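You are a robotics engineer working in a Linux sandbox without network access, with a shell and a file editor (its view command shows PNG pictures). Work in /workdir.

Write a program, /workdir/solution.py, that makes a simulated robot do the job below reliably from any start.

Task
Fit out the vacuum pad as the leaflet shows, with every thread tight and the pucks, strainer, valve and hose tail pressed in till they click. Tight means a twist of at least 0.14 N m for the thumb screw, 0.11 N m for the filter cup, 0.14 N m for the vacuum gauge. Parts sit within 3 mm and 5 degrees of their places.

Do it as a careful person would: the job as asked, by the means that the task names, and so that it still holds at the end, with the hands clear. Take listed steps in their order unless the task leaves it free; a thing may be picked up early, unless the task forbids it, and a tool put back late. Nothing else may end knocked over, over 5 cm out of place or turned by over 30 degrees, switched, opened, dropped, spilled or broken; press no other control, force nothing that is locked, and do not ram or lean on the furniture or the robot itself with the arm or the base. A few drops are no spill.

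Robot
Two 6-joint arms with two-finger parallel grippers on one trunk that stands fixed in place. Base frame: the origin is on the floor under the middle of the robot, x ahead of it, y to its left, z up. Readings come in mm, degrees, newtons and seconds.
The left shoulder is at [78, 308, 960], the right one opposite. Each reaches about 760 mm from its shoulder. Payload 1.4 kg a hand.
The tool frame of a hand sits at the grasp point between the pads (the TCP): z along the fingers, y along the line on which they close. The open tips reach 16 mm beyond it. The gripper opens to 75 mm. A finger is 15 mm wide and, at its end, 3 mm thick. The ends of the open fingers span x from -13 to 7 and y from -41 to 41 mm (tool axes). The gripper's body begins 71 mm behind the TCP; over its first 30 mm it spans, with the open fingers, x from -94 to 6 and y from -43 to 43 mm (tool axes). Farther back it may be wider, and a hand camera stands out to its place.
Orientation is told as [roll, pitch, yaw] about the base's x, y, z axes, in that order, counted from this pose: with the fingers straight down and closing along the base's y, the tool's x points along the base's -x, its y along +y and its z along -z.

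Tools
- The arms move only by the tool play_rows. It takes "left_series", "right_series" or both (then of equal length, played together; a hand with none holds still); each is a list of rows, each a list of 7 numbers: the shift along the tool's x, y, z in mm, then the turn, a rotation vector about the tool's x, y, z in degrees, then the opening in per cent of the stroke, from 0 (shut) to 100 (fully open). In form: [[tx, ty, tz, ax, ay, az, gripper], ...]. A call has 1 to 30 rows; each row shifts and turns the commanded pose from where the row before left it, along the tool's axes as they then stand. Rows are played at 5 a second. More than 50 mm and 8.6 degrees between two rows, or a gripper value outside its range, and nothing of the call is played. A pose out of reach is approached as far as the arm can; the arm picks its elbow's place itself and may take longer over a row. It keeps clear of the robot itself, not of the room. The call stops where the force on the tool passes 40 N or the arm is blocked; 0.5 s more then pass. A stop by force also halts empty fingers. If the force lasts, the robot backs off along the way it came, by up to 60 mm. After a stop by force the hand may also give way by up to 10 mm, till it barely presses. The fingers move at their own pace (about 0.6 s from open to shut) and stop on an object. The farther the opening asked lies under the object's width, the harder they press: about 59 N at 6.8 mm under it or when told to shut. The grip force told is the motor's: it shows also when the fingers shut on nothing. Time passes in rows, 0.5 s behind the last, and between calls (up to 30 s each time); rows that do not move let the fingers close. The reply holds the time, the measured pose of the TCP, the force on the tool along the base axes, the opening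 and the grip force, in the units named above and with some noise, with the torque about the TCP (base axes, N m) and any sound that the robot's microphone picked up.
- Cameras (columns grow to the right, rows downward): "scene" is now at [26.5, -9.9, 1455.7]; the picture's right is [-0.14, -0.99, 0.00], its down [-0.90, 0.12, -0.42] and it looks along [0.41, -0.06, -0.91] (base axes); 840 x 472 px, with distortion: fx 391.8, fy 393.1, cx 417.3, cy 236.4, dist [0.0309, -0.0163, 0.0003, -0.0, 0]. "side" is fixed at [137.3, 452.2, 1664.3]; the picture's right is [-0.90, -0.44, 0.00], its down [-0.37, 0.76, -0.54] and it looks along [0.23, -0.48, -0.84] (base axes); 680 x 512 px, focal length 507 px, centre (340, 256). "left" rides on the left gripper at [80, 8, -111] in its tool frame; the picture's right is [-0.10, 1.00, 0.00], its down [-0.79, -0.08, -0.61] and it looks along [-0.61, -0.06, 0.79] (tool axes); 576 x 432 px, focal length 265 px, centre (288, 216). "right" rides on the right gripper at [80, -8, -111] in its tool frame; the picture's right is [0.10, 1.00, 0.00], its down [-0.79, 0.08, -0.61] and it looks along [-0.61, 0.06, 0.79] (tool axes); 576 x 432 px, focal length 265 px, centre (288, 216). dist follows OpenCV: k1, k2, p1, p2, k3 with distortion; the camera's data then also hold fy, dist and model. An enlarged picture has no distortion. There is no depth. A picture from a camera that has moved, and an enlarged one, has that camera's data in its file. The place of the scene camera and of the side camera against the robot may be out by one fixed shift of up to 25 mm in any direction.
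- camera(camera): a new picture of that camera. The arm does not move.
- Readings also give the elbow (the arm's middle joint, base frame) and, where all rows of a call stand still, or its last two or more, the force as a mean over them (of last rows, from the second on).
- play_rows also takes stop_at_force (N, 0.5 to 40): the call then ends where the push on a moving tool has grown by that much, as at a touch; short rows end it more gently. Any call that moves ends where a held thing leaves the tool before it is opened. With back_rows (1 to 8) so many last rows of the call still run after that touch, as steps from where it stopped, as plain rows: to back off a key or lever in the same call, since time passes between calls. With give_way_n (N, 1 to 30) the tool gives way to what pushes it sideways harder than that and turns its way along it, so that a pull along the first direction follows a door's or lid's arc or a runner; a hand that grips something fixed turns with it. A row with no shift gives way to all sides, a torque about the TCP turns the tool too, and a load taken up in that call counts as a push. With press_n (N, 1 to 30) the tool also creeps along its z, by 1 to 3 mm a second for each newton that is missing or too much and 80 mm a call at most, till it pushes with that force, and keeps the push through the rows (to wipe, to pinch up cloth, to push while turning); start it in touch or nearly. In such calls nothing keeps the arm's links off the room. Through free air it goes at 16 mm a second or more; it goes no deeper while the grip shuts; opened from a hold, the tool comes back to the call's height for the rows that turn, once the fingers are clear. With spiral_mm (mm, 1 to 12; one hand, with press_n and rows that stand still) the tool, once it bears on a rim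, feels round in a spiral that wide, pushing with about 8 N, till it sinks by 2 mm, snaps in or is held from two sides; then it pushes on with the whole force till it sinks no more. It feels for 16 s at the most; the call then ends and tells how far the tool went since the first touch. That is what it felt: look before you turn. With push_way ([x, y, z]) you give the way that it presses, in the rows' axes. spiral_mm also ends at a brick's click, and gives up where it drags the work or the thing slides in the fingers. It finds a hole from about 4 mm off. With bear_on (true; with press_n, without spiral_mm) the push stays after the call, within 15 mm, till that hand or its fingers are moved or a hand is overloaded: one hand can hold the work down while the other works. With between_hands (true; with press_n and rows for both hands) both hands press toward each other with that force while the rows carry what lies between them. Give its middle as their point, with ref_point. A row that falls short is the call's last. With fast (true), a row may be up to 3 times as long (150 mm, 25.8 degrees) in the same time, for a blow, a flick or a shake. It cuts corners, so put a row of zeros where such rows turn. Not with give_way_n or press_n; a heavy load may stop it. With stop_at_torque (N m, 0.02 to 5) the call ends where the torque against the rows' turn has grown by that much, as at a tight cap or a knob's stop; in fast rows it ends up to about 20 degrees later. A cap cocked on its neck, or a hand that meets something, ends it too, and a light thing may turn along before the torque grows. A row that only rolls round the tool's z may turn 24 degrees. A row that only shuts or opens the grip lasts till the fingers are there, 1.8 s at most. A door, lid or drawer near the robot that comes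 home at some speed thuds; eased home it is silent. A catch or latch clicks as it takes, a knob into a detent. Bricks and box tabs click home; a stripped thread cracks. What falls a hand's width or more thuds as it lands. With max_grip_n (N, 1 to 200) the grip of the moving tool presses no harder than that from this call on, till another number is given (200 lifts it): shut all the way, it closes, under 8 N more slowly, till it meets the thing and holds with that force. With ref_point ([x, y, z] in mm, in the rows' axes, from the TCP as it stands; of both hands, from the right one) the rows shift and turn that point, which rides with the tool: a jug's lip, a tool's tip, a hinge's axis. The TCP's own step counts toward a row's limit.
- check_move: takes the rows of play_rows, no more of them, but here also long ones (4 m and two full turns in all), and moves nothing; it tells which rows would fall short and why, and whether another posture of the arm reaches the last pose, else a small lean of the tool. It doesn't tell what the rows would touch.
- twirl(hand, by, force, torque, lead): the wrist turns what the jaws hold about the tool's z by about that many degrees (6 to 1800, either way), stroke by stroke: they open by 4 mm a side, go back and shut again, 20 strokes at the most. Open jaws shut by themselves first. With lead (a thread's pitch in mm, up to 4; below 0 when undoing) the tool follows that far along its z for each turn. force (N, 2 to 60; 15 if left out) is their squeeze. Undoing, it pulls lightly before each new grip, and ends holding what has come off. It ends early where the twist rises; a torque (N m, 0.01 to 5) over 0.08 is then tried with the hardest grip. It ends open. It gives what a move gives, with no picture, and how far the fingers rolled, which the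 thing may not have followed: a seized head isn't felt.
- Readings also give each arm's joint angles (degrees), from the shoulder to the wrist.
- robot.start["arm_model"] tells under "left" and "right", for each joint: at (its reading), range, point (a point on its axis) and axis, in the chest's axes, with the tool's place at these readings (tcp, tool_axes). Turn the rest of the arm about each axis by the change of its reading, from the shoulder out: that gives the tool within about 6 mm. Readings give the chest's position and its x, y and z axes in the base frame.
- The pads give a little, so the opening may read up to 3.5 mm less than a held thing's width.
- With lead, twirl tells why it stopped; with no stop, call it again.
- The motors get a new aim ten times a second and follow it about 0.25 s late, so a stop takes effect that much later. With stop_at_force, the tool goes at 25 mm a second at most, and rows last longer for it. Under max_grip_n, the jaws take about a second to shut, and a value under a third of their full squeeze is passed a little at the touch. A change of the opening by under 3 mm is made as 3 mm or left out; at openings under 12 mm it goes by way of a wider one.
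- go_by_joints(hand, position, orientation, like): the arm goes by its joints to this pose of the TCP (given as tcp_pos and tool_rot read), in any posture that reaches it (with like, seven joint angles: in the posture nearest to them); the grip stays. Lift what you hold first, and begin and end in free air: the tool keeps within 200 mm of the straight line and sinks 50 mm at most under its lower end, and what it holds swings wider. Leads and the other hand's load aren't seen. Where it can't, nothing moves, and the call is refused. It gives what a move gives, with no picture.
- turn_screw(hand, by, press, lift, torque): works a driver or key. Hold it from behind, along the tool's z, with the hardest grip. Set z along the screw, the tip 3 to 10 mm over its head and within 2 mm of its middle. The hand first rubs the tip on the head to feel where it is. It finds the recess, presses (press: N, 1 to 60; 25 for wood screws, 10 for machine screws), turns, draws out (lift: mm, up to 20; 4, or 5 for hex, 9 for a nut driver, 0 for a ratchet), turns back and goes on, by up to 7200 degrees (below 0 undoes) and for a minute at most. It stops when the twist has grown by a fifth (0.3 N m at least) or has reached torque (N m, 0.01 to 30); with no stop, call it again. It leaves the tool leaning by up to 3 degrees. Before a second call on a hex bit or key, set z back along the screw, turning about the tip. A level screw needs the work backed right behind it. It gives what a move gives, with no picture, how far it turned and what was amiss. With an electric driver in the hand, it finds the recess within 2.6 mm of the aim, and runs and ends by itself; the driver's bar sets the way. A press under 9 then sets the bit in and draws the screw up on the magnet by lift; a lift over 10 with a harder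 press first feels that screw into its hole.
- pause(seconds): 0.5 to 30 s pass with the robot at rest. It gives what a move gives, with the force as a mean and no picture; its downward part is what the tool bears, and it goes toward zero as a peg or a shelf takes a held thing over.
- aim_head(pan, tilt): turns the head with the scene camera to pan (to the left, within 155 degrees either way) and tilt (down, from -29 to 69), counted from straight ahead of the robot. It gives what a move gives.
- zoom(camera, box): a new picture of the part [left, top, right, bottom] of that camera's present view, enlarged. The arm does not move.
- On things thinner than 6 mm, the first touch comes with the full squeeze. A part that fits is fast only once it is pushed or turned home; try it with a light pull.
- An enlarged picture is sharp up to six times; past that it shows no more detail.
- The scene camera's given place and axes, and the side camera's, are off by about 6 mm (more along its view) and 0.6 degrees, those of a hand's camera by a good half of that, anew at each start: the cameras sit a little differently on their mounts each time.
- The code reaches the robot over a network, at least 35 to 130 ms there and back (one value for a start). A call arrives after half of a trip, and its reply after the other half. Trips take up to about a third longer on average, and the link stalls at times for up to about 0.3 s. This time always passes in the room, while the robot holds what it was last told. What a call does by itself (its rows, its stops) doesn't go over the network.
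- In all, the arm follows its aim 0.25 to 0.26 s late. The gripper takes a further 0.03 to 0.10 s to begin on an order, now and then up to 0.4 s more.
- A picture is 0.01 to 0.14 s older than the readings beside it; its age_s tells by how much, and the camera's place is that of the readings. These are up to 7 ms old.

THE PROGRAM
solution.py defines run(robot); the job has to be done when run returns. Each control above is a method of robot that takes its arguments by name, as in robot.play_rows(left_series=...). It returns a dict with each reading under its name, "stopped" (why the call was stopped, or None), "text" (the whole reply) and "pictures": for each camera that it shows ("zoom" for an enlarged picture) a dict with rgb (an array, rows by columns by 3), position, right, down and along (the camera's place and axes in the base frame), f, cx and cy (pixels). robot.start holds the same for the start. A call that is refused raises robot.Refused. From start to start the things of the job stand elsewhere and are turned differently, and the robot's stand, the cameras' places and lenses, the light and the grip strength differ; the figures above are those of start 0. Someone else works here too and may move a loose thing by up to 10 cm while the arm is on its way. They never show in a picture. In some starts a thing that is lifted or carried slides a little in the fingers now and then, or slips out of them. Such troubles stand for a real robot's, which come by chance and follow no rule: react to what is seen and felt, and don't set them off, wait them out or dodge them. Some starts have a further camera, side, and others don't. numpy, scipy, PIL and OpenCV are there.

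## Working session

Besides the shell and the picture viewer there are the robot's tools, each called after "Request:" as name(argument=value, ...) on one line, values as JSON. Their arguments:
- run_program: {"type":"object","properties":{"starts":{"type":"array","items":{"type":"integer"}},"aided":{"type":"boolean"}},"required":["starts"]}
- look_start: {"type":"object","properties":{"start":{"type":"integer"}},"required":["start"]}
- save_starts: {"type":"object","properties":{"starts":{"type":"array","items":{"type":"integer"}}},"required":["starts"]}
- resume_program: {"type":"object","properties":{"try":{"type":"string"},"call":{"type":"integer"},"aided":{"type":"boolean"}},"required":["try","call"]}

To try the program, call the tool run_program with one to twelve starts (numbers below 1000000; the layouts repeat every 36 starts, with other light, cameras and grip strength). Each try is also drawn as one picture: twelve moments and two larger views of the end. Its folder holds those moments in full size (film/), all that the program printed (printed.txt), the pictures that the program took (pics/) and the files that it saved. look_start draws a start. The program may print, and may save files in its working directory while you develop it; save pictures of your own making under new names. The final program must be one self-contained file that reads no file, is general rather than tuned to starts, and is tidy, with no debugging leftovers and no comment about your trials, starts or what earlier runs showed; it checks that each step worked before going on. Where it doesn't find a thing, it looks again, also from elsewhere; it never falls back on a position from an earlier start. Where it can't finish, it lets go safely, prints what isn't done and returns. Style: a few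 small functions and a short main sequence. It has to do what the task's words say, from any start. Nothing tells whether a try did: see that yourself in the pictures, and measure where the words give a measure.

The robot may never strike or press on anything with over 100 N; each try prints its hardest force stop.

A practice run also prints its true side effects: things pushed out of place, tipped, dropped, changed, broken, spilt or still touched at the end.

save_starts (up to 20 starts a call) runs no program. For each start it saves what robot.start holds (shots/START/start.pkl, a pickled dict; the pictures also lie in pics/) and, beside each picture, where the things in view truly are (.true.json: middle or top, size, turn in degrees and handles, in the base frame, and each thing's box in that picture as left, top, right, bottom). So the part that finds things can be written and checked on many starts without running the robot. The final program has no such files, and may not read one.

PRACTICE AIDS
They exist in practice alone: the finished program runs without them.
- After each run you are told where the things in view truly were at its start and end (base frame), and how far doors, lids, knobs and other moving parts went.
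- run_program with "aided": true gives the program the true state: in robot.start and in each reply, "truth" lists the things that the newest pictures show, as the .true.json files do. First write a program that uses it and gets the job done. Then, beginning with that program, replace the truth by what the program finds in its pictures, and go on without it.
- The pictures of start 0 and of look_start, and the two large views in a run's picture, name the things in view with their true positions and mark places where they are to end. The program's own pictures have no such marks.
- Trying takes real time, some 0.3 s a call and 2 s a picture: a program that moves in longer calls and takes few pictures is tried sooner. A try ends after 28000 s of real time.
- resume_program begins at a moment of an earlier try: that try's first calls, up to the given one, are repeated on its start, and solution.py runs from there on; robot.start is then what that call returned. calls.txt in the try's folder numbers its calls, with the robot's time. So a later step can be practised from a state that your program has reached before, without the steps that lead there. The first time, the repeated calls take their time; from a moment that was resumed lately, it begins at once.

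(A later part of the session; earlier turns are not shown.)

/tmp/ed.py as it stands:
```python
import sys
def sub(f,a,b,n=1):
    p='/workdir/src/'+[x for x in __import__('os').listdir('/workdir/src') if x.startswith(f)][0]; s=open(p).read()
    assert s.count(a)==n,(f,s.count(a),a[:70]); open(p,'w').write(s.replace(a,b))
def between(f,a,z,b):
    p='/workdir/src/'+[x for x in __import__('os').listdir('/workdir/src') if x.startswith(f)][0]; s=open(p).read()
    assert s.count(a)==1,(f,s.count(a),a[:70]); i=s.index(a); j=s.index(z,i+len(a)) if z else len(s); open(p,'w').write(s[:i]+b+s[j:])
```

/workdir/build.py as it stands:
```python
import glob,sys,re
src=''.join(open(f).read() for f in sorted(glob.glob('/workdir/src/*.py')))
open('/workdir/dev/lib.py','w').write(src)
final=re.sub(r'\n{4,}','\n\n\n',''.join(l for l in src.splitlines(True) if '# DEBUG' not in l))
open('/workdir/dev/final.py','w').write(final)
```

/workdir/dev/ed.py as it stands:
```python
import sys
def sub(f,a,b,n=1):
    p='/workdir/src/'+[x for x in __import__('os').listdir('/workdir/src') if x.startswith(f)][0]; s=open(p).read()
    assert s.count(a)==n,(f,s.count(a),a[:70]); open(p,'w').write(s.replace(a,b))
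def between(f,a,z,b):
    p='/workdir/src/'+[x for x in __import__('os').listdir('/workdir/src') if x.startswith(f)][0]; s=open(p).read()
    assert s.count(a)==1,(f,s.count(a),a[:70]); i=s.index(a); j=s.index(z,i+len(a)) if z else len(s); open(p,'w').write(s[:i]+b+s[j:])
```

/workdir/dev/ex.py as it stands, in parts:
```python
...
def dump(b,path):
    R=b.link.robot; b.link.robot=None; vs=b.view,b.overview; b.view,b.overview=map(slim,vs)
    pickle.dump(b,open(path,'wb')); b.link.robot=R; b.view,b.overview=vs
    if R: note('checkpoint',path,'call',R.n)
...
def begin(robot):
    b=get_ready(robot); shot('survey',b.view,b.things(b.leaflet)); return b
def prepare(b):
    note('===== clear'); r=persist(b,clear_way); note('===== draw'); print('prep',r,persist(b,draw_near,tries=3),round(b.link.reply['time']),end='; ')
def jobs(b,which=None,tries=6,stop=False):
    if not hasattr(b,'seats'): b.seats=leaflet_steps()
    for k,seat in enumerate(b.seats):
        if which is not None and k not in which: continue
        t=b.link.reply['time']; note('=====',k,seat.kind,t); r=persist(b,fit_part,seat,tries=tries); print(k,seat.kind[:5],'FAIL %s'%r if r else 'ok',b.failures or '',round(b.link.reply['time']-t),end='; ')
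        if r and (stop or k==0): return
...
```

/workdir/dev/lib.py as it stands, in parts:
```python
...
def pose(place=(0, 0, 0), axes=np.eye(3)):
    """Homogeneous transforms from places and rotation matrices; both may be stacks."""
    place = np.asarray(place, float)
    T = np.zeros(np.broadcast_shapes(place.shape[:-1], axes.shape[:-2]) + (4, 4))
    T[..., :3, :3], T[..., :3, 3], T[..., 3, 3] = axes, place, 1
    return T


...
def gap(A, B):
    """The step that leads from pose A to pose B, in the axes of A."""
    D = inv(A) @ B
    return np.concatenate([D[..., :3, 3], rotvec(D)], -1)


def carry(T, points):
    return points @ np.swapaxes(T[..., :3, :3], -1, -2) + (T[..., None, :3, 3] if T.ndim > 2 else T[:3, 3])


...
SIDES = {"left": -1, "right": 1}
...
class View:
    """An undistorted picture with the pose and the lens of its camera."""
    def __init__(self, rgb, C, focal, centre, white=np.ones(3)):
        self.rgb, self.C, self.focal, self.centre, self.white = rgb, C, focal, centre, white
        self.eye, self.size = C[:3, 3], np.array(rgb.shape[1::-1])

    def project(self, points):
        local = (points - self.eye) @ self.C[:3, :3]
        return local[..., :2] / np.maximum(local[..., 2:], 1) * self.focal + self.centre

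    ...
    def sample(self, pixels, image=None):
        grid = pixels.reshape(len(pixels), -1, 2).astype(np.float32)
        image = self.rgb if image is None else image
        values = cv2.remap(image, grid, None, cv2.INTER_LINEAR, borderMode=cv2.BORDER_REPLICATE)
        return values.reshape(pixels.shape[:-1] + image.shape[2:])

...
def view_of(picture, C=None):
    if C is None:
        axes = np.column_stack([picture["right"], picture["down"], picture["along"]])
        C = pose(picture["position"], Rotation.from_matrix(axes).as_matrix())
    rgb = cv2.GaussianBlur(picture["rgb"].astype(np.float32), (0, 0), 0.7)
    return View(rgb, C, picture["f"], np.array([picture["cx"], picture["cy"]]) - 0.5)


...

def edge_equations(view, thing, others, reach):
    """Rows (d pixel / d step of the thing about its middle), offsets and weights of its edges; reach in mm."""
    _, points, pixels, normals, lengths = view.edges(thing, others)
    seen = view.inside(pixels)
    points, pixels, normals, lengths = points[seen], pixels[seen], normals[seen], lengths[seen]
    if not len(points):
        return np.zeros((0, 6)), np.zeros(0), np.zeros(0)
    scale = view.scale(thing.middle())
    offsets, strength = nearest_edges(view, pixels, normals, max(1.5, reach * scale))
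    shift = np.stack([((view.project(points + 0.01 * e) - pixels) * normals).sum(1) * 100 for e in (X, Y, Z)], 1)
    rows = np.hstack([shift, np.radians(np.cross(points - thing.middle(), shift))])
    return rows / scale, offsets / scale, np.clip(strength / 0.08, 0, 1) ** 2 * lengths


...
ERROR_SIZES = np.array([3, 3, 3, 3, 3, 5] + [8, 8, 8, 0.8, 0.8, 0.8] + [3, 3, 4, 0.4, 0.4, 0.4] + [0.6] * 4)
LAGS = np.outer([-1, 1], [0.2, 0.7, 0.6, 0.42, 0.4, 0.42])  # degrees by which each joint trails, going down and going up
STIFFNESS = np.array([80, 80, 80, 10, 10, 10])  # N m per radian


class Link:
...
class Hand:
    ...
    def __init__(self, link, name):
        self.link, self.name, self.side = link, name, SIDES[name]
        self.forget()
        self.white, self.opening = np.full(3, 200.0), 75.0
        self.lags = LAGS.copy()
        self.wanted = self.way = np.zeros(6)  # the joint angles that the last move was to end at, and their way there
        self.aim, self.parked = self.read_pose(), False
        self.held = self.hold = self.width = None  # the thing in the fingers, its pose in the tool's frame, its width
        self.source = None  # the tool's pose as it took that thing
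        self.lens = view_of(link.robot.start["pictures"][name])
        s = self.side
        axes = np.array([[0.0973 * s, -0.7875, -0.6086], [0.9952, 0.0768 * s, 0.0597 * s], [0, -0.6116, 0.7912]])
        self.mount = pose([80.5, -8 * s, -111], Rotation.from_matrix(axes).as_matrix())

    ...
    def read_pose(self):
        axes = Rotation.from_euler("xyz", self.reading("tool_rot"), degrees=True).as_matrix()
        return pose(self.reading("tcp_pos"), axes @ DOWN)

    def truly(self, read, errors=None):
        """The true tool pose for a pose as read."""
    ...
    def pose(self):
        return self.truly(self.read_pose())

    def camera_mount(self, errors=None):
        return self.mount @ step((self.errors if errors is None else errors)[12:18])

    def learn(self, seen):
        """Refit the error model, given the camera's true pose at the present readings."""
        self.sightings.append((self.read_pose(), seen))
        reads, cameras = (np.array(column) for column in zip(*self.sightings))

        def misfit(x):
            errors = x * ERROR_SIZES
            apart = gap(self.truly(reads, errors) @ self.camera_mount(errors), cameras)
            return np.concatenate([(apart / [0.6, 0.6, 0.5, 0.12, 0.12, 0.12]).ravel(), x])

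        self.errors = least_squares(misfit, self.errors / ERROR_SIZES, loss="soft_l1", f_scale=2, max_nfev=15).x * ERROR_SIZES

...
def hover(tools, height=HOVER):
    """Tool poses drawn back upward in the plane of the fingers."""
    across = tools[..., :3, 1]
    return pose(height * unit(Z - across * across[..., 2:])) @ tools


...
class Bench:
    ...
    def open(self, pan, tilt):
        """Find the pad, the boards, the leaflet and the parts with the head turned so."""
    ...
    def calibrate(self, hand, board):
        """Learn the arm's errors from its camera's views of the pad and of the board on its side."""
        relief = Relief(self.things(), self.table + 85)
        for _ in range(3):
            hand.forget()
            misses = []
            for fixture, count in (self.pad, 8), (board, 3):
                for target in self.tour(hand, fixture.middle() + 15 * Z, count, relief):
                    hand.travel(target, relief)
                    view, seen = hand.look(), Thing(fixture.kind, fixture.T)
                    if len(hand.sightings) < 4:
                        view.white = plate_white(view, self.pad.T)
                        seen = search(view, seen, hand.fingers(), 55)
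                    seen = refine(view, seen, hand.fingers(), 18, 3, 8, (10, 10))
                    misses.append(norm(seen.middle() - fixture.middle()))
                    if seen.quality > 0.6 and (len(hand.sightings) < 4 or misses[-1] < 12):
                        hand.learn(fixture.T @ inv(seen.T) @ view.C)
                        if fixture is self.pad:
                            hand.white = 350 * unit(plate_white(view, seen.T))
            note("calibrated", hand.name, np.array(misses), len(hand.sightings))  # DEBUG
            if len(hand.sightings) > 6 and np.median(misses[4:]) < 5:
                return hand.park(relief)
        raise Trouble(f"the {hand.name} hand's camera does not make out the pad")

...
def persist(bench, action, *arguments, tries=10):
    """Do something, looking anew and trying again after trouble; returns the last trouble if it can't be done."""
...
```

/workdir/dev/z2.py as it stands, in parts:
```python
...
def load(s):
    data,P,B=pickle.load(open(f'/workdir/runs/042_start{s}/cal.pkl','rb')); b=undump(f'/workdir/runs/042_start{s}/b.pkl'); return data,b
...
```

View /workdir/pics/m.png

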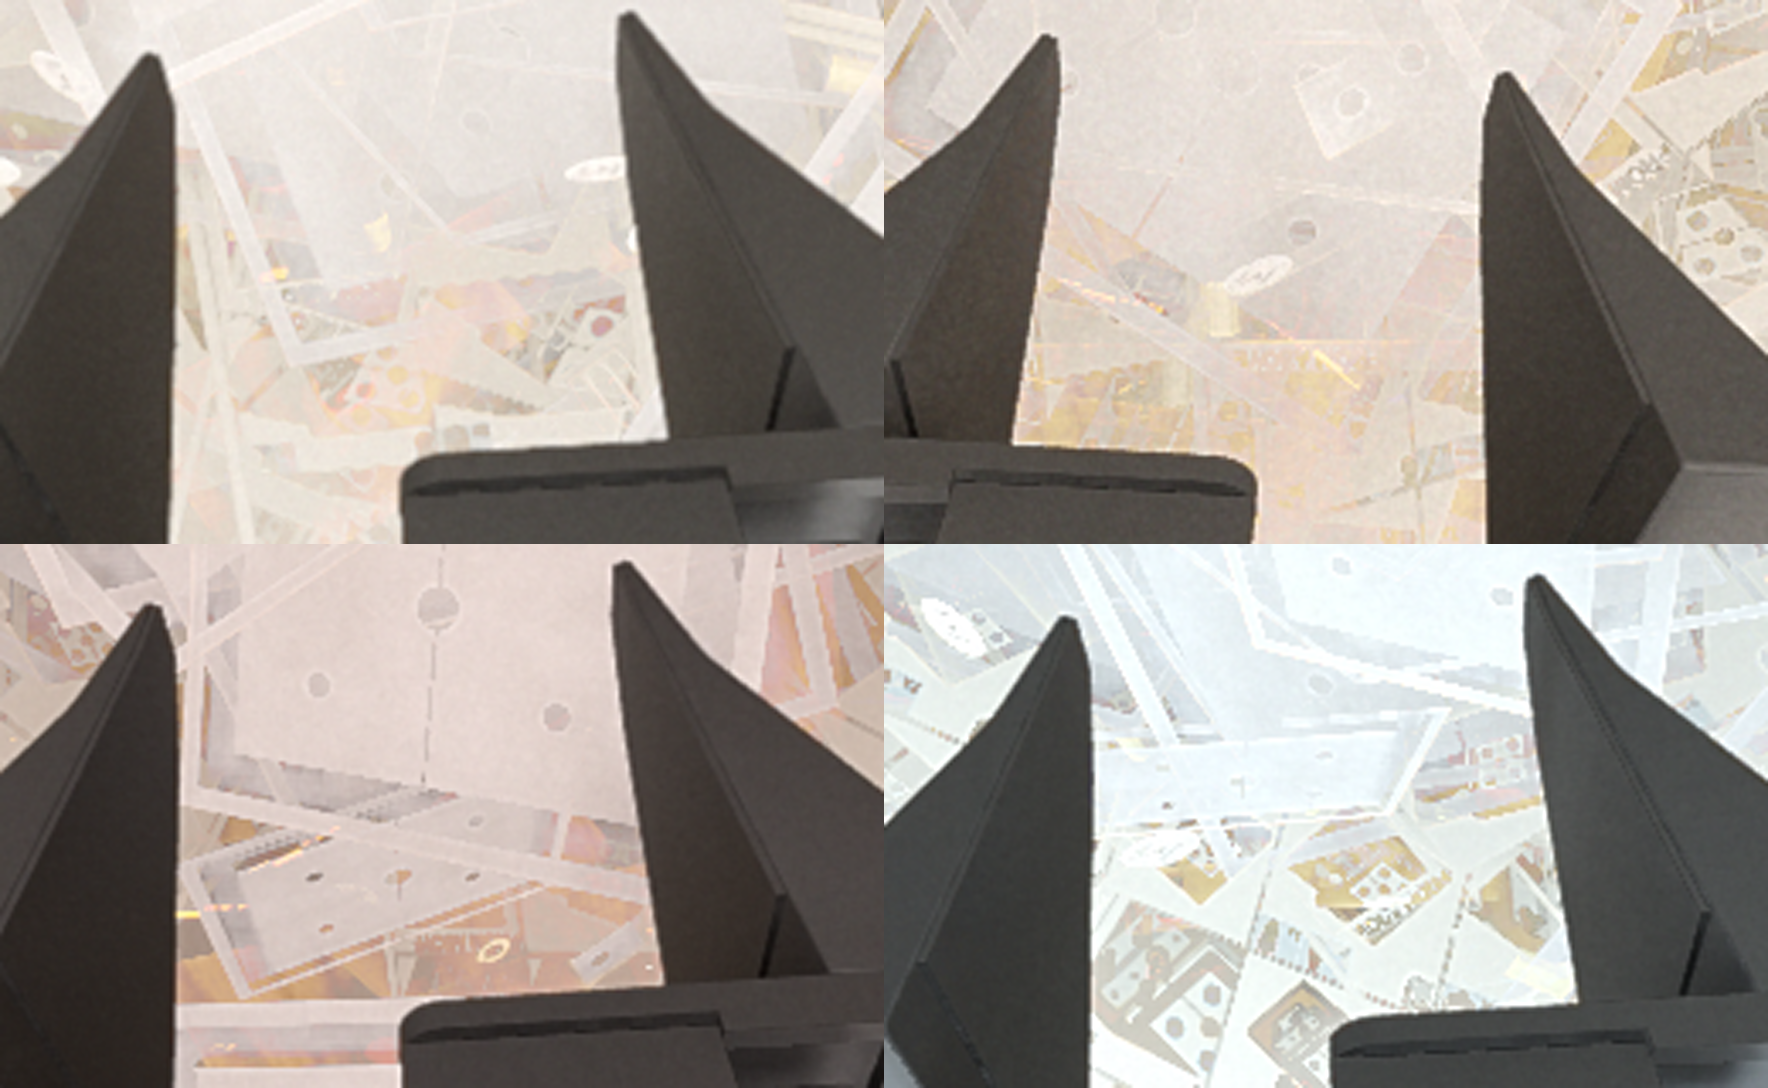

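```bash
cd /workdir/dev; cat > t4.py <<'E'
from ex import *
import glob,json,re
def nominal(s):
    axes = np.array([[0.0973 * s, -0.7875, -0.6086], [0.9952, 0.0768 * s, 0.0597 * s], [0, -0.6116, 0.7912]])
    return pose([80.5, -8 * s, -111], Rotation.from_matrix(axes).as_matrix())
def tips(rgbs,guess):
    bright=np.max(rgbs,0).astype(np.float32).mean(2); out=[]
    for g in guess:
        offs=np.mgrid[-24:24:0.2,-24:24:0.2].T
        grid=(g+offs).astype(np.float32); v=cv2.remap(cv2.GaussianBlur(bright,(0,0),0.7),grid,None,cv2.INTER_LINEAR)
        dark=grid[v<(v.min()+np.median(v[:50]))/2]
        out.append(dark[dark[:,1]<dark[:,1].min()+5].mean(0))
    return np.array(out)
R=[]
for d in sorted(glob.glob('/workdir/runs/0[34][0-9]_start*')):
    if not os.path.exists(d+'/log.txt') or 'calibrated' not in open(d+'/log.txt').read(): continue
    mounts={}
    for f in sorted(glob.glob(d+'/sh/*hover.pkl'))[:14]:
        D=pickle.load(open(f,'rb')); F=[o[1] for o in D['others'] if len(o)>2 and o[2]]
        if len(F)<2: continue
        T=F[0].copy(); T[:3,3]=(F[0][:3,3]+F[1][:3,3])/2; M=inv(T)@D['view'].C
        mounts['left' if M[0,0]<0 else 'right']=M
    for h,s in SIDES.items():
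        fs=sorted(glob.glob(f'{d}/pics/*_{h}.png'))[1:12]
        if len(fs)<9: continue
        j=json.load(open(fs[0][:-3]+'json')); c=np.array([j['cx'],j['cy']])-0.5
        V=View(np.zeros((432,576,3)),nominal(s),j['f'],c)
        P=np.array([[5,-39,14],[5,39,14.]])
        px=tips([cv2.imread(f) for f in fs],V.project(P))
        R.append((d.split('/')[-1],h,s,j['f'],c,px,mounts.get(h)))
        print(R[-1][0],h,j['f'],'dist' in j,(px-V.project(P)).ravel(),gap(nominal(s),mounts[h]) if h in mounts else None)
pickle.dump(R,open('ck/tips.pkl','wb'))
E
OMP_NUM_THREADS=1 python3 t4.py
```

```text
032_start4 left 264.9 False [-1.1 -2.   2.5 -2.8] None
032_start4 right 264.9 False [ 1.9 11.8 -1.3 11. ] None
033_start4 left 264.9 False [-1.1 -2.2  2.4 -2.8] None
033_start4 right 264.9 False [ 1.8 11.8 -1.4 10.9] None
033_start8 left 264.9 False [6.  0.8 5.5 0.1] None
033_start8 right 264.9 False [ 1.7 -2.4  2.7 -1.7] None
034_start12 left 264.9 False [-2.1 -6.1  4.4 -6.6] [-0.6  3.   4.1 -0.1  0.1  0.1]
034_start12 right 264.9 False [ 3.3 -3.2  3.3 -4.1] [-2.7  1.4 -0.3 -0.1  0.1  0.2]
034_start8 left 264.9 False [6.  0.8 5.5 0.1] [-3.1 -1.1 -0.9 -0.3  0.1  0.3]
034_start8 right 264.9 False [ 1.7 -2.4  2.6 -1.7] [-0.9  0.8  0.1 -0.1 -0.3 -0.2]
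035_start8 left 264.9 False [5.9 0.8 5.5 0.1] [-3.4 -0.8 -1.9 -0.3  0.1  0.3]
035_start8 right 264.9 False [ 1.7 -2.4  2.7 -1.7] [-0.7  0.8  0.3 -0.1 -0.4 -0.2]
039_start12 left 264.9 False [-2.1 -6.1  4.4 -6.6] [-0.5  3.2  4.1 -0.1  0.   0.1]
039_start12 right 264.9 False [ 3.3 -3.2  3.3 -4.1] [-2.6  1.3  0.  -0.1  0.1  0.2]
039_start17 left 264.9 False [2.6 1.  4.3 1. ] [-0.7 -1.2  1.2  0.  -0.3 -0.2]
039_start17 right 264.9 False [-4.8 -1.9 -1.4 -1.4] [ 0.9  0.4  2.8 -0.   0.2  0.1]
039_start5 left 264.9 False [-3.8 -2.1 -0.3 -3.2] [0.8 1.1 3.7 0.2 0.2 0.1]
039_start5 right 264.9 False [ 1.2 -0.1  0.8  0.2] [-0.8  0.9 -0.4  0.2  0.   0. ]
039_start8 left 264.9 False [6.  0.8 5.5 0.1] None
039_start8 right 264.9 False [ 1.7 -2.4  2.7 -1.7] [-0.9  0.8  0.2 -0.1 -0.3 -0.2]
040_start1 left 264.9 False [-3.2 -1.2 -4.6 -2. ] None
040_start1 right 264.9 False [-3.1 -1.7 -7.2 -1.2] None
040_start10 left 264.9 False [ 4.7  2.1 14.   1.9] None
040_start10 right 264.9 False [ 7.4 -4.6  4.6 -3.7] None
040_start16 left 264.9 False [1.7 4.6 6.8 3.7] None
040_start16 right 264.9 False [-2.8 -0.8  1.3  0.1] None
040_start2 left 264.9 False [-2.1  3.1 -0.5  2.9] None
040_start2 right 264.9 False [ 3.9 -3.3  1.7 -3.2] None
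040_start22 left 264.9 False [-1.9 -7.7  3.5 -7.9] None
040_start22 right 264.9 False [-3.4  0.4 -0.6  0. ] None
040_start23 left 264.9 False [ 1.6 -2.1  2.4 -2.9] None
040_start23 right 264.9 False [-0.2 -3.6 -1.9 -3. ] None
040_start3 left 264.9 False [6.1 2.3 3.8 1.9] None
040_start3 right 264.9 False [-2.1  7.7  4.1  7.2] None
040_start4 left 264.9 False [-1.1 -2.2  2.4 -2.8] None
040_start4 right 264.9 False [ 1.9 11.7 -1.4 11. ] None
040_start6 left 264.9 False [-3.6 -3.2 -3.2 -3.5] None
040_start6 right 264.9 False [ 0.3  3.  -5.7  2.2] None
040_start9 left 264.9 False [ 3.3 -3.7 10.1 -3.5] None
040_start9 right 264.9 False [8.1 1.6 3.3 1.6] None
041_start0 left 264.9 False [-7.3  6.2 -6.6  5.8] [ 3.2 -3.5  0.7 -0.1  0.2  0. ]
041_start0 right 264.9 False [ 2.5 -6.4  4.3 -5.8] [-2.2  1.8  1.7 -0.3  0.1  0.1]
041_start4 left 264.9 False [-1.1 -2.2  2.4 -2.8] [ 0.5 -0.3  3.6 -0.3 -0.2 -0.1]
041_start4 right 264.9 False [ 1.8 11.8 -1.4 11. ] [-0.7 -6.1 -4.3 -0.1  0.1  0.1]
041_start7 left 264.9 False [1.3 4.1 2.3 4.3] [-0.6 -2.3  0.3  0.1 -0.   0. ]
041_start7 right 264.9 False [2.9 9.6 1.  9.2] [-1.2 -4.7 -1.5  0.4 -0.1 -0. ]
041_start8 left 264.9 False [6.  0.8 5.5 0.1] [-3.  -1.2 -0.8 -0.3  0.1  0.3]
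041_start8 right 264.9 False [ 1.7 -2.4  2.7 -1.7] [-0.8  0.5  0.5 -0.1 -0.3 -0.2]
042_start0 left 264.9 False [-7.3  6.2 -6.6  5.8] None
042_start0 right 264.9 False [ 2.6 -6.4  4.3 -5.8] None
042_start4 left 264.9 False [-1.1 -2.2  2.5 -2.8] None
042_start4 right 264.9 False [ 1.8 11.7 -1.4 11. ] None
042_start8 left 264.9 False [6.  0.8 5.5 0.1] None
042_start8 right 264.9 False [ 1.7 -2.4  2.7 -1.7] None
044_start2 left 264.9 False [-2.1  3.1 -0.4  3.1] [ 0.7 -2.2  1.   0.   0.1  0. ]
044_start2 right 264.9 False [ 3.9 -3.3  1.7 -3.2] [-1.6  0.6 -2.  -0.5 -0.1  0. ]
044_start4 left 264.9 False [-1.1 -2.2  2.4 -2.8] [ 0.6 -0.4  3.5 -0.3 -0.2 -0.1]
044_start4 right 264.9 False [ 1.8 11.8 -1.4 11. ] [-0.8 -6.1 -4.3 -0.1  0.1  0.1]
044_start7 left 264.9 False [1.3 4.1 2.3 4.3] [-0.7 -1.9 -0.2  0.1 -0.   0. ]
044_start7 right 264.9 False [2.9 9.6 1.  9.2] [-1.2 -4.9 -1.3  0.4 -0.1 -0. ]
044_start8 left 264.9 False [6.  0.8 5.5 0. ] [-3.1 -1.1 -0.7 -0.2  0.1  0.3]
044_start8 right 264.9 False [ 1.7 -2.4  2.7 -1.7] [-0.6  1.4 -0.4 -0.2 -0.3 -0.2]
046_start1 left 264.9 False [-3.2 -1.3 -4.6 -2. ] None
046_start1 right 264.9 False [-3.1 -1.6 -7.2 -1.3] [ 2.6  2.5 -5.4  0.1  0.1 -0.1]
046_start3 left 264.9 False [6.2 2.2 3.8 1.9] [-2.1 -1.9 -2.4 -0.2 -0.1 -0. ]
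046_start3 right 264.9 False [-2.2  7.6  4.2  7.2] [-1.1 -4.2  5.2 -0.  -0.1  0. ]
046_start5 left 264.9 False [-3.7 -2.2 -0.3 -3.2] None
046_start5 right 264.9 False [ 1.2 -0.2  0.9  0.1] [-0.7  0.5 -0.2  0.3  0.   0. ]
046_start6 left 264.9 False [-3.5 -3.2 -3.2 -3.5] [ 2.  -1.4  3.5 -0.1  0.1 -0. ]
046_start6 right 264.9 False [ 0.3  3.1 -5.7  2.3] [ 0.8 -1.  -8.4 -0.   0.2  0.1]
```

```bash
cd /workdir/dev; cat > t5.py <<'E'
from ex import *
import re
R=pickle.load(open('ck/tips.pkl','rb'))
def nominal(s):
    axes = np.array([[0.0973 * s, -0.7875, -0.6086], [0.9952, 0.0768 * s, 0.0597 * s], [0, -0.6116, 0.7912]])
    return pose([80.5, -8 * s, -111], Rotation.from_matrix(axes).as_matrix())
U={}
for r in R:
    if r[6] is not None: U[r[0].split('_')[1],r[1]]=r
def pts(p): return np.array([[p[0],-p[1]+p[3],p[2]],[p[0],p[1]+p[3],p[2]]])
def shift(r,p):
    M=r[6]
    f=lambda x:(View(np.zeros((2,2,3)),pose(x)@M,r[3],r[4]).project(pts(p))-r[5]).ravel()
    o=least_squares(f,np.zeros(3)); return o.x,o.fun
o=least_squares(lambda p:np.concatenate([shift(r,p)[0] for r in U.values()]+[[(p[2]-14)*10]]),[5,39,14,0],diff_step=1e-3,x_scale=1)
p=o.x; print(p.round(2).tolist())
for k,r in U.items():
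    x,e=shift(r,p); log=open(f'/workdir/runs/{r[0]}/log.txt').read()
    st=[float(m) for m in re.findall(r'stands (?:puck|strainer) \[\s*([-\d.]+)' if r[1]=='left' else r'stands (?:hose tail|valve|cartridge) \[\s*([-\d.]+)',log)]
    print(k,x,e,st)
E
OMP_NUM_THREADS=1 python3 t5.py
```

```text
[5.22, 39.05, 14.0, -0.01]
('start12', 'left') [-0.5 -0.3  2. ] [ 0.   0.2 -0.  -0.2] []
('start12', 'right') [-0.   0.4 -0.5] [ 0.  -0.3 -0.   0.3] []
('start8', 'left') [ 0.2 -0.5 -0.3] [-0.  -0.1  0.   0.1] [-0.8, -0.7, 0.7, 0.2, -1.6]
('start8', 'right') [0.1 0.3 1.5] [-0.  0.  0. -0.] [0.1, -0.1, -0.1]
('start17', 'left') [-0.3 -0.5 -0.1] [-0.  -0.1  0.   0.1] []
('start17', 'right') [0.  0.2 0.2] [-0.   0.2  0.  -0.2] []
('start5', 'left') [ 0.2 -0.1 -0.4] [-0.  -0.2  0.   0.2] []
('start5', 'right') [ 0.1  0.  -0.2] [-0.   0.2  0.  -0.2] []
('start0', 'left') [ 0.4 -0.   0.1] [-0.  -0.3  0.   0.3] []
('start0', 'right') [-0.   0.1 -0.3] [-0.   0.3  0.  -0.3] []
('start4', 'left') [-0.  -0.4 -0.6] [-0.  -0.3  0.   0.3] [0.2, 0.1, 0.3, 1.3, -1.1]
('start4', 'right') [-0.1  0.4  0.7] [-0.   0.1  0.  -0.1] [0.7, 0.4, 1.5]
('start7', 'left') [-0.1 -0.3  0.9] [ 0.   0.1 -0.  -0.1] [-1.1, -2.1, -0.1, 2.2, 1.2]
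('start7', 'right') [ 0.1  0.4 -1.2] [-0.  0.  0. -0.] [2.7, 2.8, 2.5]
('start2', 'left') [-0.4 -0.3  0.2] [ 0.   0.1 -0.  -0. ] [0.7, -0.2, 1.4, 0.7, 0.5]
('start2', 'right') [ 0.5  0.3 -0.5] [-0.   0.2  0.  -0.2] [1.7, 1.4, 1.2]
('start1', 'right') [0.5 0.1 1.2] [-0.   0.2  0.  -0.2] []
('start3', 'left') [ 0.1 -0.4 -0.8] [-0.  -0.3  0.   0.3] []
('start3', 'right') [0.1 0.6 1. ] [ 0.  -0.3 -0.   0.3] []
('start6', 'left') [-0.1 -0.4 -4.5] [-0.  -0.2  0.   0.2] []
('start6', 'right') [-0.8  0.4  1.2] [ 0. -0. -0.  0.] []
```

```bash
cd /workdir/dev; cp -r ../src src_ctx9; cat > p1.py <<'E'
from ed import *
sub('e','''STIFFNESS = np.array([80, 80, 80, 10, 10, 10])  # N m per radian
''','''STIFFNESS = np.array([80, 80, 80, 10, 10, 10])  # N m per radian
FINGER_ENDS = np.array([[5.2, -39.05, 14], [5.2, 39.05, 14]])  # the middles of the open fingers' ends, in the tool's frame
''')
sub('e','''        self.forget()
        self.white''','''        self.white''')
sub('e','''        self.lens = view_of(link.robot.start["pictures"][name])
''','')
sub('e','''Rotation.from_matrix(axes).as_matrix())

    def forget(self):
        self.errors, self.sightings = np.zeros(len(ERROR_SIZES)), []
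''','''Rotation.from_matrix(axes).as_matrix())
        self.lens = view_of(link.robot.start["pictures"][name], self.mount)
        self.forget()

    def forget(self):
        self.errors, self.sightings = np.zeros(len(ERROR_SIZES)), []
        self.lens.rgb[:] = 0  # the brightest that each pixel has been, so that only the fingers stay dark
''')
sub('e','''    def learn(self, seen):
        """Refit the error model, given the camera's true pose at the present readings."""
        self.sightings.append((self.read_pose(), seen))
        reads, cameras = (np.array(column) for column in zip(*self.sightings))

        def misfit(x):
            errors = x * ERROR_SIZES
            apart = gap(self.truly(reads, errors) @ self.camera_mount(errors), cameras)
            return np.concatenate([(apart / [0.6, 0.6, 0.5, 0.12, 0.12, 0.12]).ravel(), x])
''','''    def learn(self, view, seen):
        """Refit the error model, given a whole view with the fingers open and the camera's true pose for it."""
        self.sightings.append((self.read_pose(), seen))
        self.lens.rgb = np.maximum(self.lens.rgb, view.rgb)
        reads, cameras = (np.array(column) for column in zip(*self.sightings))
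        ends = np.array([dark_peak(self.lens, pixel) for pixel in self.lens.project(FINGER_ENDS)])

        def misfit(x):
            errors = x * ERROR_SIZES
            mount = self.camera_mount(errors)
            apart = gap(self.truly(reads, errors) @ mount, cameras) / [0.6, 0.6, 0.5, 0.12, 0.12, 0.12]
            beside = (self.lens.project(carry(self.mount @ inv(mount), FINGER_ENDS)) - ends) / 0.2 * (len(reads) > 4)
            return np.concatenate([apart.ravel(), beside.ravel(), x])
''')
sub('c','''def edge_equations(''','''def dark_peak(view, pixel):
    """The middle of the tip of a dark shape that points upward near a pixel."""
    grid = pixel + np.mgrid[-24:24:0.2, -24:24:0.2].T
    grey = view.sample(grid).mean(2)
    dark = grid[grey <= (grey.min() + np.median(grey[:50])) / 2]
    return dark[dark[:, 1] < dark[:, 1].min() + 5].mean(0)


def edge_equations(''')
sub('g','hand.learn(fixture.T','hand.learn(view, fixture.T')
sub('g','''np.array(misses), len(hand.sightings))  # DEBUG''','''np.array(misses), len(hand.sightings), hand.errors[12:18], (hand.lens.project(carry(hand.mount @ inv(hand.camera_mount()), FINGER_ENDS)) - [dark_peak(hand.lens, p) for p in hand.lens.project(FINGER_ENDS)]).ravel())  # DEBUG''')
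E
python3 p1.py && python3 build.py; cd ..; for s in 1 3 5; do echo "--- $s"; grep -v "settle\|found\|#\|anchor\|work\|gone" runs/046_start$s/log.txt | cut -c1-130 | head -70; done
```

```text
--- 1
calibrated left [41.5  5.4  2.5  6.7  7.4  2.8  1.2  1.7  5.3  1.8  0.9] 10
calibrated right [26.7  4.2  5.4  1.8  3.5  2.5  0.7  2.1  4.1  3.9  1.3] 11
===== clear
 rest/free 0.76 0.76 88.66 [ 0.3  2.4 -3.8]
 seen hose tail 0.76 6.48 [-0.5  1.8  0.3] 89.99
take hose tail right 63.29 11.33 tilt 20.01 8.4 15.4
 seen hose tail 0.71 7.04 [ 1.4 -1.3 -0. ] 90.2
 grip 7.7 [-0.3  0.3 -0.7 -0.1 -0.1  0.1]
 lifted 12.47 [0.0, 0.1, -1.2]
 held 0.62 [-0.1 -0.3  1.7 -0.   0.  -0. ]
set down 51.97 [ 373.9 -324.2  766. ] tilt 35.11 75.0
===== draw
drag 124.17 7.7 [-122.9   -4.1    0.5]
===== grab gauge 193.8
 rest/free 0.65 0.66 0.4 [-0.6 -0.4  1. ]
 seen gauge 0.65 17.81 [1.2 1.8 1.4] 0.08
awkward None 107.84 [122.5]
shove gauge right 107.84 [-86.6 -50.    0. ] tilt 53.72
TROUBLE the gauge had to be shoved 232.9
 rest/free 0.71 0.74 179.05 [-1.  -0.6  1.8]
 seen gauge 0.71 12.99 [ 17.4  -2.4 -17.6] 179.92
take gauge right 64.46 6.53 tilt 40.05 42.0 58.0
 seen gauge 0.64 9.12 [ 2.1 -2.7  1.5] 179.67
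 grip 40.3 [-0.2  1.2  0.5 -0.  -0.2 -0.1]
 lifted 5.24 [2.5, 0.0, -1.6]
 held 0.6 [-0.3  0.6 -0.9  0.   0.   0. ]
set down 58.33 [ 433.2 -336.   769.5] tilt 37.85 102.0
--- 3
calibrated left [32.5  4.3  2.7  2.6 23.7  9.8  1.1  7.9 18.9  7.8  4.4] 8
calibrated left [35.7  1.8  3.9  7.4  2.   3.8  2.8  3.8  6.4  2.3  3.2] 10
calibrated right [14.9  3.2  2.2  0.6  3.5  1.7  2.1  1.   4.3  0.7  2. ] 10
===== clear
 rest/free 0.64 0.76 112.55 [ -7.3 -13.1 -14.4]
 seen cartridge 0.64 6.25 [0.6 2.1 6.2] 90.0
take cartridge right 54.43 5.47 tilt 30.0 18.0 34.0
 seen cartridge 0.57 4.5 [ -1.  -10.4  -0. ] 89.98
take cartridge left 55.52 9.67 tilt 42.3 18.0 34.0
 seen cartridge 0.58 4.57 [-0.   4.2 -6.4] 89.93
take cartridge right 58.33 4.35 tilt 19.93 18.0 34.0
 seen cartridge 0.85 4.06 [ 0.8  5.2 -0.1] 89.92
take cartridge left 57.24 9.61 tilt 30.08 18.0 34.0
 seen cartridge 0.58 4.77 [-1.1 -4.8 -0.1] 89.92
 grip 16.7 [ 1.  -0.3  1.   0.1  0.  -0.1]
 lifted 18.1 [0.8, -0.3, -0.6]
 held 0.71 [ 0.5  0.1 -0.2 -0.  -0.  -0. ]
set down 47.65 [409.6 287.8 792.4] tilt 48.03 168.0
===== draw
drag 124.54 7.7 [-121.3   -4.5    1. ]
===== 0 manifold 280.9
 rest/free 0.83 0.83 0.57 [ 0.1 -0.  -0.2]
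 seen manifold 0.83 15.92 [1.6 1.4 0.2] 0.31
awkward None 7.58 [87.1]
shove manifold right 7.58 [-69.3  40.    0. ] tilt 24.14
TROUBLE the manifold had to be shoved 319.6
 rest/free 0.88 0.88 0.58 [ 0.1  0.1 -0.4]
 seen manifold 0.88 13.38 [ 1.1  0.8 -0.1] 0.41
take manifold right 4.25 3.79 tilt 0.41 36 52
 seen manifold 0.81 11.57 [-0.8 -1.9 -0.1] 0.79
 grip 35.9 [ 0.3 -0.7  0.4  0.   0.1  0. ]
 lifted 10.34 [-0.7, -1.1, -5.5]
 held 0.76 [-0.9 -0.5  0.6 -0.  -0.   0. ]
arrive manifold 0.46 tilt 0.06
 held 0.77 [-0.2  0.   0.2  0.   0.1 -0. ]
  slide [ 1.8 -8.9 -0.4 -1.2 -0.3 -0. ]
  slide [-0.2  2.3 -0.6  0.3  0.  -0.1]
  slide [ 0.5  3.6  0.1  0.4 -0.2 -0.1]
measure manifold 0.83 [ 0.3  0.1 -0.7  0.2 -0.1 -0.2]
--- 5
calibrated left [22.6 13.2  4.3  1.6  2.8  0.5  2.6  0.7  4.9  1.   2.3] 11
calibrated right [42.4  3.9  7.4  3.   4.7  0.5  2.7  1.5  1.3  1.1  0.7] 10
===== clear
 rest/free 0.48 0.58 35.47 [ 0.3  4.7 -7.5]
 seen hose tail 0.48 6.1 [-0.6  1.1  0. ] 90.01
TROUBLE the hose tail is not where it was 134.2
 rest/free 0.61 0.6 88.04 [-0.4 -0.  -0.4]
 seen hose tail 0.61 6.13 [ -1.9   8.1 -12.7] 90.01
awkward None None [55.]
TROUBLE there is no way to take the hose tail 154.7
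 rest/free 0.57 0.57 91.6 [-0.1  1.5 -2.3]
 seen hose tail 0.57 5.98 [-1.1  1.1  0. ] 90.01
awkward None 17.78 [55.5]
shove hose tail right 17.78 [-60.   0.   0.] tilt 19.7
TROUBLE the hose tail had to be shoved 197.8
 rest/free 0.69 0.69 90.17 [ 0.1  0.2 -0.3]
 seen hose tail 0.69 6.97 [ 1.4  2.8 -5.9] 90.03
take hose tail right 57.59 7.28 tilt 0.03 15.0 31.0
 seen hose tail 0.72 6.9 [-0.4 -1.   0.1] 90.06
 grip 13.6 [ 0.4  0.6 -0.4 -0.3  0.1  0.1]
 lifted 13.29 [0.3, 0.0, -0.7]
 held 0.59 [-0.2  0.3  2.6  0.  -0.  -0. ]
set down 50.31 [ 373.2 -289.   784.7] tilt 14.87 75.0
===== draw
drag 64.8 7.5 [-63.6  -2.7   0.5]
===== grab hose tail 280.3
 rest/free 0.68 0.66 90.67 [ 0.4  0.9 -1.5]
 seen hose tail 0.68 6.89 [-0.1  1.3 -1.3] 90.75
take hose tail right 53.26 2.95 tilt 0.75 15.0 31.0
 seen hose tail 0.74 6.92 [ 0.9 -0.5  0. ] 90.84
 grip 13.6 [-0.5 -0.5 -0.2  0.1 -0.2  0.2]
 lifted 11.5 [-0.1, 0.1, -1.0]
 held 0.66 [-0.   0.1 -0.8  0.   0.   0. ]
set down 51.2 [ 376.6 -285.5  783.7] tilt 16.47 75.0
python3.13: can't open file '/workdir/dev/build.py': [Errno 2] No such file or directory
```

```bash
cd /workdir; python3 build.py; cat build.py; cat > solution.py <<'E'
import sys; sys.path.insert(0,'/workdir/dev')
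from ex import *
@safe
def run(robot):
    b=begin(robot); prepare(b); jobs(b,tries=7,stop=True); persist(b,stand_back)
E
```

```text
import glob,sys,re
src=''.join(open(f).read() for f in sorted(glob.glob('/workdir/src/*.py')))
open('/workdir/dev/lib.py','w').write(src)
final=re.sub(r'\n{4,}','\n\n\n',''.join(l for l in src.splitlines(True) if '# DEBUG' not in l))
open('/workdir/dev/final.py','w').write(final)
```

Request:
run_program(starts=[6,9,13,23], aided=true)

```text
start 6: the program ran to its end; ended at 2314 s after 1683 calls; force stops 0; side effects: none; picture: runs/047_start6/film.png
truly, at the start (base frame, mm): vacuum pad middle [521.0, -84.0, 758.0], turned -89.0 degrees; long seal strip middle [574.0, 140.0, 764.0], turned 84.0 degrees; long seal strip middle [560.0, 236.0, 764.0], turned -90.0 degrees; short seal strip middle [560.0, 192.0, 764.0], turned -90.0 degrees; short seal strip middle [383.0, 326.0, 746.0], turned -60.0 degrees; wooden fence middle [560.0, 100.0, 770.0], turned 0.0 degrees; manifold block middle [592.0, -422.0, 778.0], turned 98.0 degrees; filter cartridge middle [500.0, -237.0, 749.0], turned 2.0 degrees; thumb screw middle [415.0, -395.0, 767.0], turned -89.0 degrees; thumb screw middle [428.0, -526.0, 748.0], turned 67.0 degrees; bronze strainer middle [414.0, -340.0, 758.0], turned -89.0 degrees; support puck middle [482.0, 354.0, 748.0], turned -149.0 degrees; support puck middle [420.0, 215.0, 757.0], turned -90.0 degrees; support puck middle [420.0, 165.0, 757.0], turned -90.0 degrees; support puck middle [377.0, 185.0, 748.0], turned 21.0 degrees; filter cup middle [566.0, -283.0, 778.0], turned -89.0 degrees
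truly, at the end (base frame, mm): vacuum pad middle [405.0, -82.0, 758.0], turned -89.0 degrees; long seal strip middle [391.0, -95.0, 779.0], turned 91.0 degrees; long seal strip middle [389.0, 26.0, 779.0], turned -89.0 degrees; short seal strip middle [464.0, -31.0, 779.0], turned -179.0 degrees; short seal strip middle [315.0, -37.0, 779.0], turned 1.0 degrees; wooden fence middle [503.0, -31.0, 772.0], turned -89.0 degrees; manifold block middle [391.0, -144.0, 780.0], turned -89.0 degrees; filter cartridge middle [363.0, -144.0, 802.0], turned -73.0 degrees; thumb screw middle [433.0, -178.0, 775.0], turned -129.0 degrees; thumb screw middle [353.0, -180.0, 775.0], turned -99.0 degrees; bronze strainer middle [389.0, -34.0, 777.0], turned -31.0 degrees; support puck middle [427.0, -6.0, 777.0], turned 151.0 degrees; support puck middle [428.0, -60.0, 777.0], turned -148.0 degrees; support puck middle [351.0, -8.0, 777.0], turned -116.0 degrees; support puck middle [352.0, -62.0, 777.0], turned -33.0 degrees; filter cup middle [363.0, -143.0, 804.0], turned 137.0 degrees
prep None None 226; 0 manif ok  84; 1 screw ok  156; 2 screw ok  154; 3 puck ok  62; 4 puck ok  64; 5 puck ok  56; 6 puck ok 1 128; 7 strai ok  51; 8 long  ok  102; 9 long  ok  101; 10 short ok 1 338; 11 short ok  121; 12 long  ok  44; 13 long  ok  51; 14 fence ok  85; 15 cartr ok  60; 16 cup ok  119; 17 gauge ok  115; 18 hose  ok 1 130; 19 valve ok  59; cpu 254

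start 9: the program ran to its end; ended at 2671 s after 1854 calls; force stops 0; side effects: none; picture: runs/047_start9/film.png
truly, at the start (base frame, mm): vacuum pad middle [380.0, -40.0, 758.0], turned -90.0 degrees; long seal strip middle [410.0, 330.0, 764.0], turned -90.0 degrees; long seal strip middle [410.0, 286.0, 764.0], turned -90.0 degrees; short seal strip middle [260.0, 250.0, 764.0], turned -110.0 degrees; short seal strip middle [410.0, 198.0, 764.0], turned -90.0 degrees; wooden fence middle [410.0, 150.0, 770.0], turned 0.0 degrees; manifold block middle [411.0, -441.0, 778.0], turned 19.0 degrees; filter cartridge middle [321.0, -208.0, 770.0], turned -96.0 degrees; thumb screw middle [270.0, -350.0, 767.0], turned -90.0 degrees; thumb screw middle [256.0, -481.0, 748.0], turned -94.0 degrees; bronze strainer middle [270.0, -295.0, 758.0], turned -90.0 degrees; support puck middle [233.0, 350.0, 747.0], turned 32.0 degrees; support puck middle [311.0, 399.0, 748.0], turned -18.0 degrees; support puck middle [251.0, 121.0, 757.0], turned -77.0 degrees; support puck middle [270.0, 165.0, 757.0], turned -90.0 degrees; filter cup middle [207.0, -214.0, 758.0], turned 57.0 degrees
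truly, at the end (base frame, mm): vacuum pad middle [380.0, -40.0, 758.0], turned -90.0 degrees; long seal strip middle [367.0, 68.0, 779.0], turned -90.0 degrees; long seal strip middle [366.0, -52.0, 779.0], turned -90.0 degrees; short seal strip middle [230.0, -23.0, 765.0], turned 180.0 degrees; short seal strip middle [441.0, 9.0, 779.0], turned 180.0 degrees; wooden fence middle [480.0, 8.0, 772.0], turned -90.0 degrees; manifold block middle [365.0, -102.0, 780.0], turned -91.0 degrees; filter cartridge middle [337.0, -100.0, 802.0], turned -67.0 degrees; thumb screw middle [406.0, -137.0, 775.0], turned 42.0 degrees; thumb screw middle [326.0, -137.0, 775.0], turned -115.0 degrees; bronze strainer middle [366.0, 8.0, 777.0], turned 90.0 degrees; support puck middle [328.0, -19.0, 777.0], turned -146.0 degrees; support puck middle [404.0, 35.0, 777.0], turned 163.0 degrees; support puck middle [404.0, -19.0, 777.0], turned -123.0 degrees; support puck middle [328.0, 35.0, 777.0], turned 14.0 degrees; filter cup middle [337.0, -101.0, 804.0], turned -91.0 degrees
prep None None 145; 0 manif ok  84; 1 screw ok  160; 2 screw ok 1 274; 3 puck ok  66; 4 puck ok  70; 5 puck ok  60; 6 puck ok 2 261; 7 strai ok  59; 8 long  ok  112; 9 long  ok  114; 10 short ok  107; 11 short ok  102; 12 long  ok  43; 13 long  ok  52; 14 fence ok  93; 15 cartr ok  74; 16 cup ok 1 218; 17 gauge ok  125; 18 hose  ok 2 206; 19 valve ok 2 239; cpu 319

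start 13: the program ran to its end; ended at 2431 s after 1680 calls; force stops 1, the hardest at 47 N; side effects: none; picture: runs/047_start13/film.png
truly, at the start (base frame, mm): vacuum pad middle [406.0, -88.0, 758.0], turned -85.0 degrees; long seal strip middle [507.0, 323.0, 746.0], turned 162.0 degrees; long seal strip middle [410.0, 236.0, 764.0], turned -90.0 degrees; short seal strip middle [294.0, 192.0, 764.0], turned 163.0 degrees; short seal strip middle [410.0, 148.0, 764.0], turned -90.0 degrees; wooden fence middle [410.0, 100.0, 770.0], turned 0.0 degrees; manifold block middle [420.0, -492.0, 778.0], turned -22.0 degrees; filter cartridge middle [385.0, -337.0, 770.0], turned 129.0 degrees; thumb screw middle [270.0, -400.0, 767.0], turned -90.0 degrees; thumb screw middle [291.0, -545.0, 748.0], turned -114.0 degrees; bronze strainer middle [270.0, -345.0, 758.0], turned -90.0 degrees; support puck middle [319.0, 357.0, 748.0], turned 2.0 degrees; support puck middle [365.0, 349.0, 748.0], turned 126.0 degrees; support puck middle [227.0, 248.0, 748.0], turned 62.0 degrees; support puck middle [270.0, 115.0, 757.0], turned -90.0 degrees; filter cup middle [368.0, -268.0, 778.0], turned -5.0 degrees
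truly, at the end (base frame, mm): vacuum pad middle [377.0, -89.0, 758.0], turned -86.0 degrees; long seal strip middle [365.0, -105.0, 782.0], turned -86.0 degrees; long seal strip middle [351.0, 68.0, 746.0], turned 89.0 degrees; short seal strip middle [284.0, -48.0, 779.0], turned -176.0 degrees; short seal strip middle [424.0, -33.0, 783.0], turned -166.0 degrees; wooden fence middle [473.0, -34.0, 772.0], turned -86.0 degrees; manifold block middle [367.0, -152.0, 780.0], turned -86.0 degrees; filter cartridge middle [339.0, -153.0, 802.0], turned 163.0 degrees; thumb screw middle [410.0, -184.0, 775.0], turned -102.0 degrees; thumb screw middle [330.0, -190.0, 775.0], turned -143.0 degrees; bronze strainer middle [360.0, -42.0, 777.0], turned 93.0 degrees; support puck middle [396.0, -13.0, 777.0], turned 36.0 degrees; support puck middle [399.0, -67.0, 777.0], turned 101.0 degrees; support puck middle [324.0, -72.0, 777.0], turned -67.0 degrees; support puck middle [320.0, -18.0, 777.0], turned 49.0 degrees; filter cup middle [339.0, -153.0, 804.0], turned 49.0 degrees
prep None None 167; 0 manif ok 1 89; 1 screw ok  155; 2 screw ok  160; 3 puck ok  60; 4 puck ok  68; 5 puck ok  58; 6 puck ok 4 293; 7 strai ok  59; 8 long  ok  108; 9 long  ok  212; 10 short ok  179; 11 short ok  102; 12 long  ok  43; 13 long  ok  47; 14 fence ok  88; 15 cartr ok  60; 16 cup ok  117; 17 gauge ok  227; 18 hose  ok  66; 19 valve ok  62; cpu 269

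start 23: the program ran to its end; ended at 2005 s after 1465 calls; force stops 0; side effects: none; picture: runs/047_start23/film.png
truly, at the start (base frame, mm): vacuum pad middle [427.0, -40.0, 758.0], turned -88.0 degrees; long seal strip middle [460.0, 330.0, 764.0], turned -90.0 degrees; long seal strip middle [460.0, 286.0, 764.0], turned -90.0 degrees; short seal strip middle [460.0, 242.0, 764.0], turned -90.0 degrees; short seal strip middle [460.0, 198.0, 764.0], turned -90.0 degrees; wooden fence middle [460.0, 150.0, 770.0], turned 0.0 degrees; manifold block middle [442.0, -452.0, 774.0], turned -90.0 degrees; filter cartridge middle [423.0, -287.0, 770.0], turned -114.0 degrees; thumb screw middle [320.0, -350.0, 767.0], turned -90.0 degrees; thumb screw middle [276.0, -476.0, 748.0], turned -171.0 degrees; bronze strainer middle [320.0, -295.0, 758.0], turned -90.0 degrees; support puck middle [274.0, 290.0, 750.0], turned -92.0 degrees; support puck middle [285.0, 361.0, 747.0], turned -4.0 degrees; support puck middle [277.0, 155.0, 748.0], turned 179.0 degrees; support puck middle [320.0, 165.0, 757.0], turned -90.0 degrees; filter cup middle [472.0, -240.0, 778.0], turned -90.0 degrees
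truly, at the end (base frame, mm): vacuum pad middle [390.0, -40.0, 758.0], turned -88.0 degrees; long seal strip middle [372.0, 68.0, 779.0], turned -88.0 degrees; long seal strip middle [377.0, -53.0, 779.0], turned -88.0 degrees; short seal strip middle [299.0, 7.0, 779.0], turned -178.0 degrees; short seal strip middle [449.0, 11.0, 779.0], turned -178.0 degrees; wooden fence middle [488.0, 11.0, 772.0], turned -88.0 degrees; manifold block middle [377.0, -102.0, 780.0], turned -88.0 degrees; filter cartridge middle [349.0, -102.0, 802.0], turned 81.0 degrees; thumb screw middle [419.0, -136.0, 775.0], turned -29.0 degrees; thumb screw middle [339.0, -138.0, 775.0], turned -95.0 degrees; bronze strainer middle [374.0, 8.0, 777.0], turned 46.0 degrees; support puck middle [337.0, -20.0, 777.0], turned -167.0 degrees; support puck middle [336.0, 34.0, 777.0], turned 154.0 degrees; support puck middle [413.0, -18.0, 777.0], turned 45.0 degrees; support puck middle [412.0, 36.0, 777.0], turned -73.0 degrees; filter cup middle [349.0, -102.0, 804.0], turned 106.0 degrees
prep None None 152; 0 manif ok  56; 1 screw ok  147; 2 screw ok 1 202; 3 puck ok  67; 4 puck ok  67; 5 puck ok  99; 6 puck ok  99; 7 strai ok  68; 8 long  ok  98; 9 long  ok  98; 10 short ok  100; 11 short ok  100; 12 long  ok  39; 13 long  ok  52; 14 fence ok  79; 15 cartr ok  60; 16 cup ok  184; 17 gauge ok  116; 18 hose  ok  54; 19 valve ok  60; cpu 217
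```

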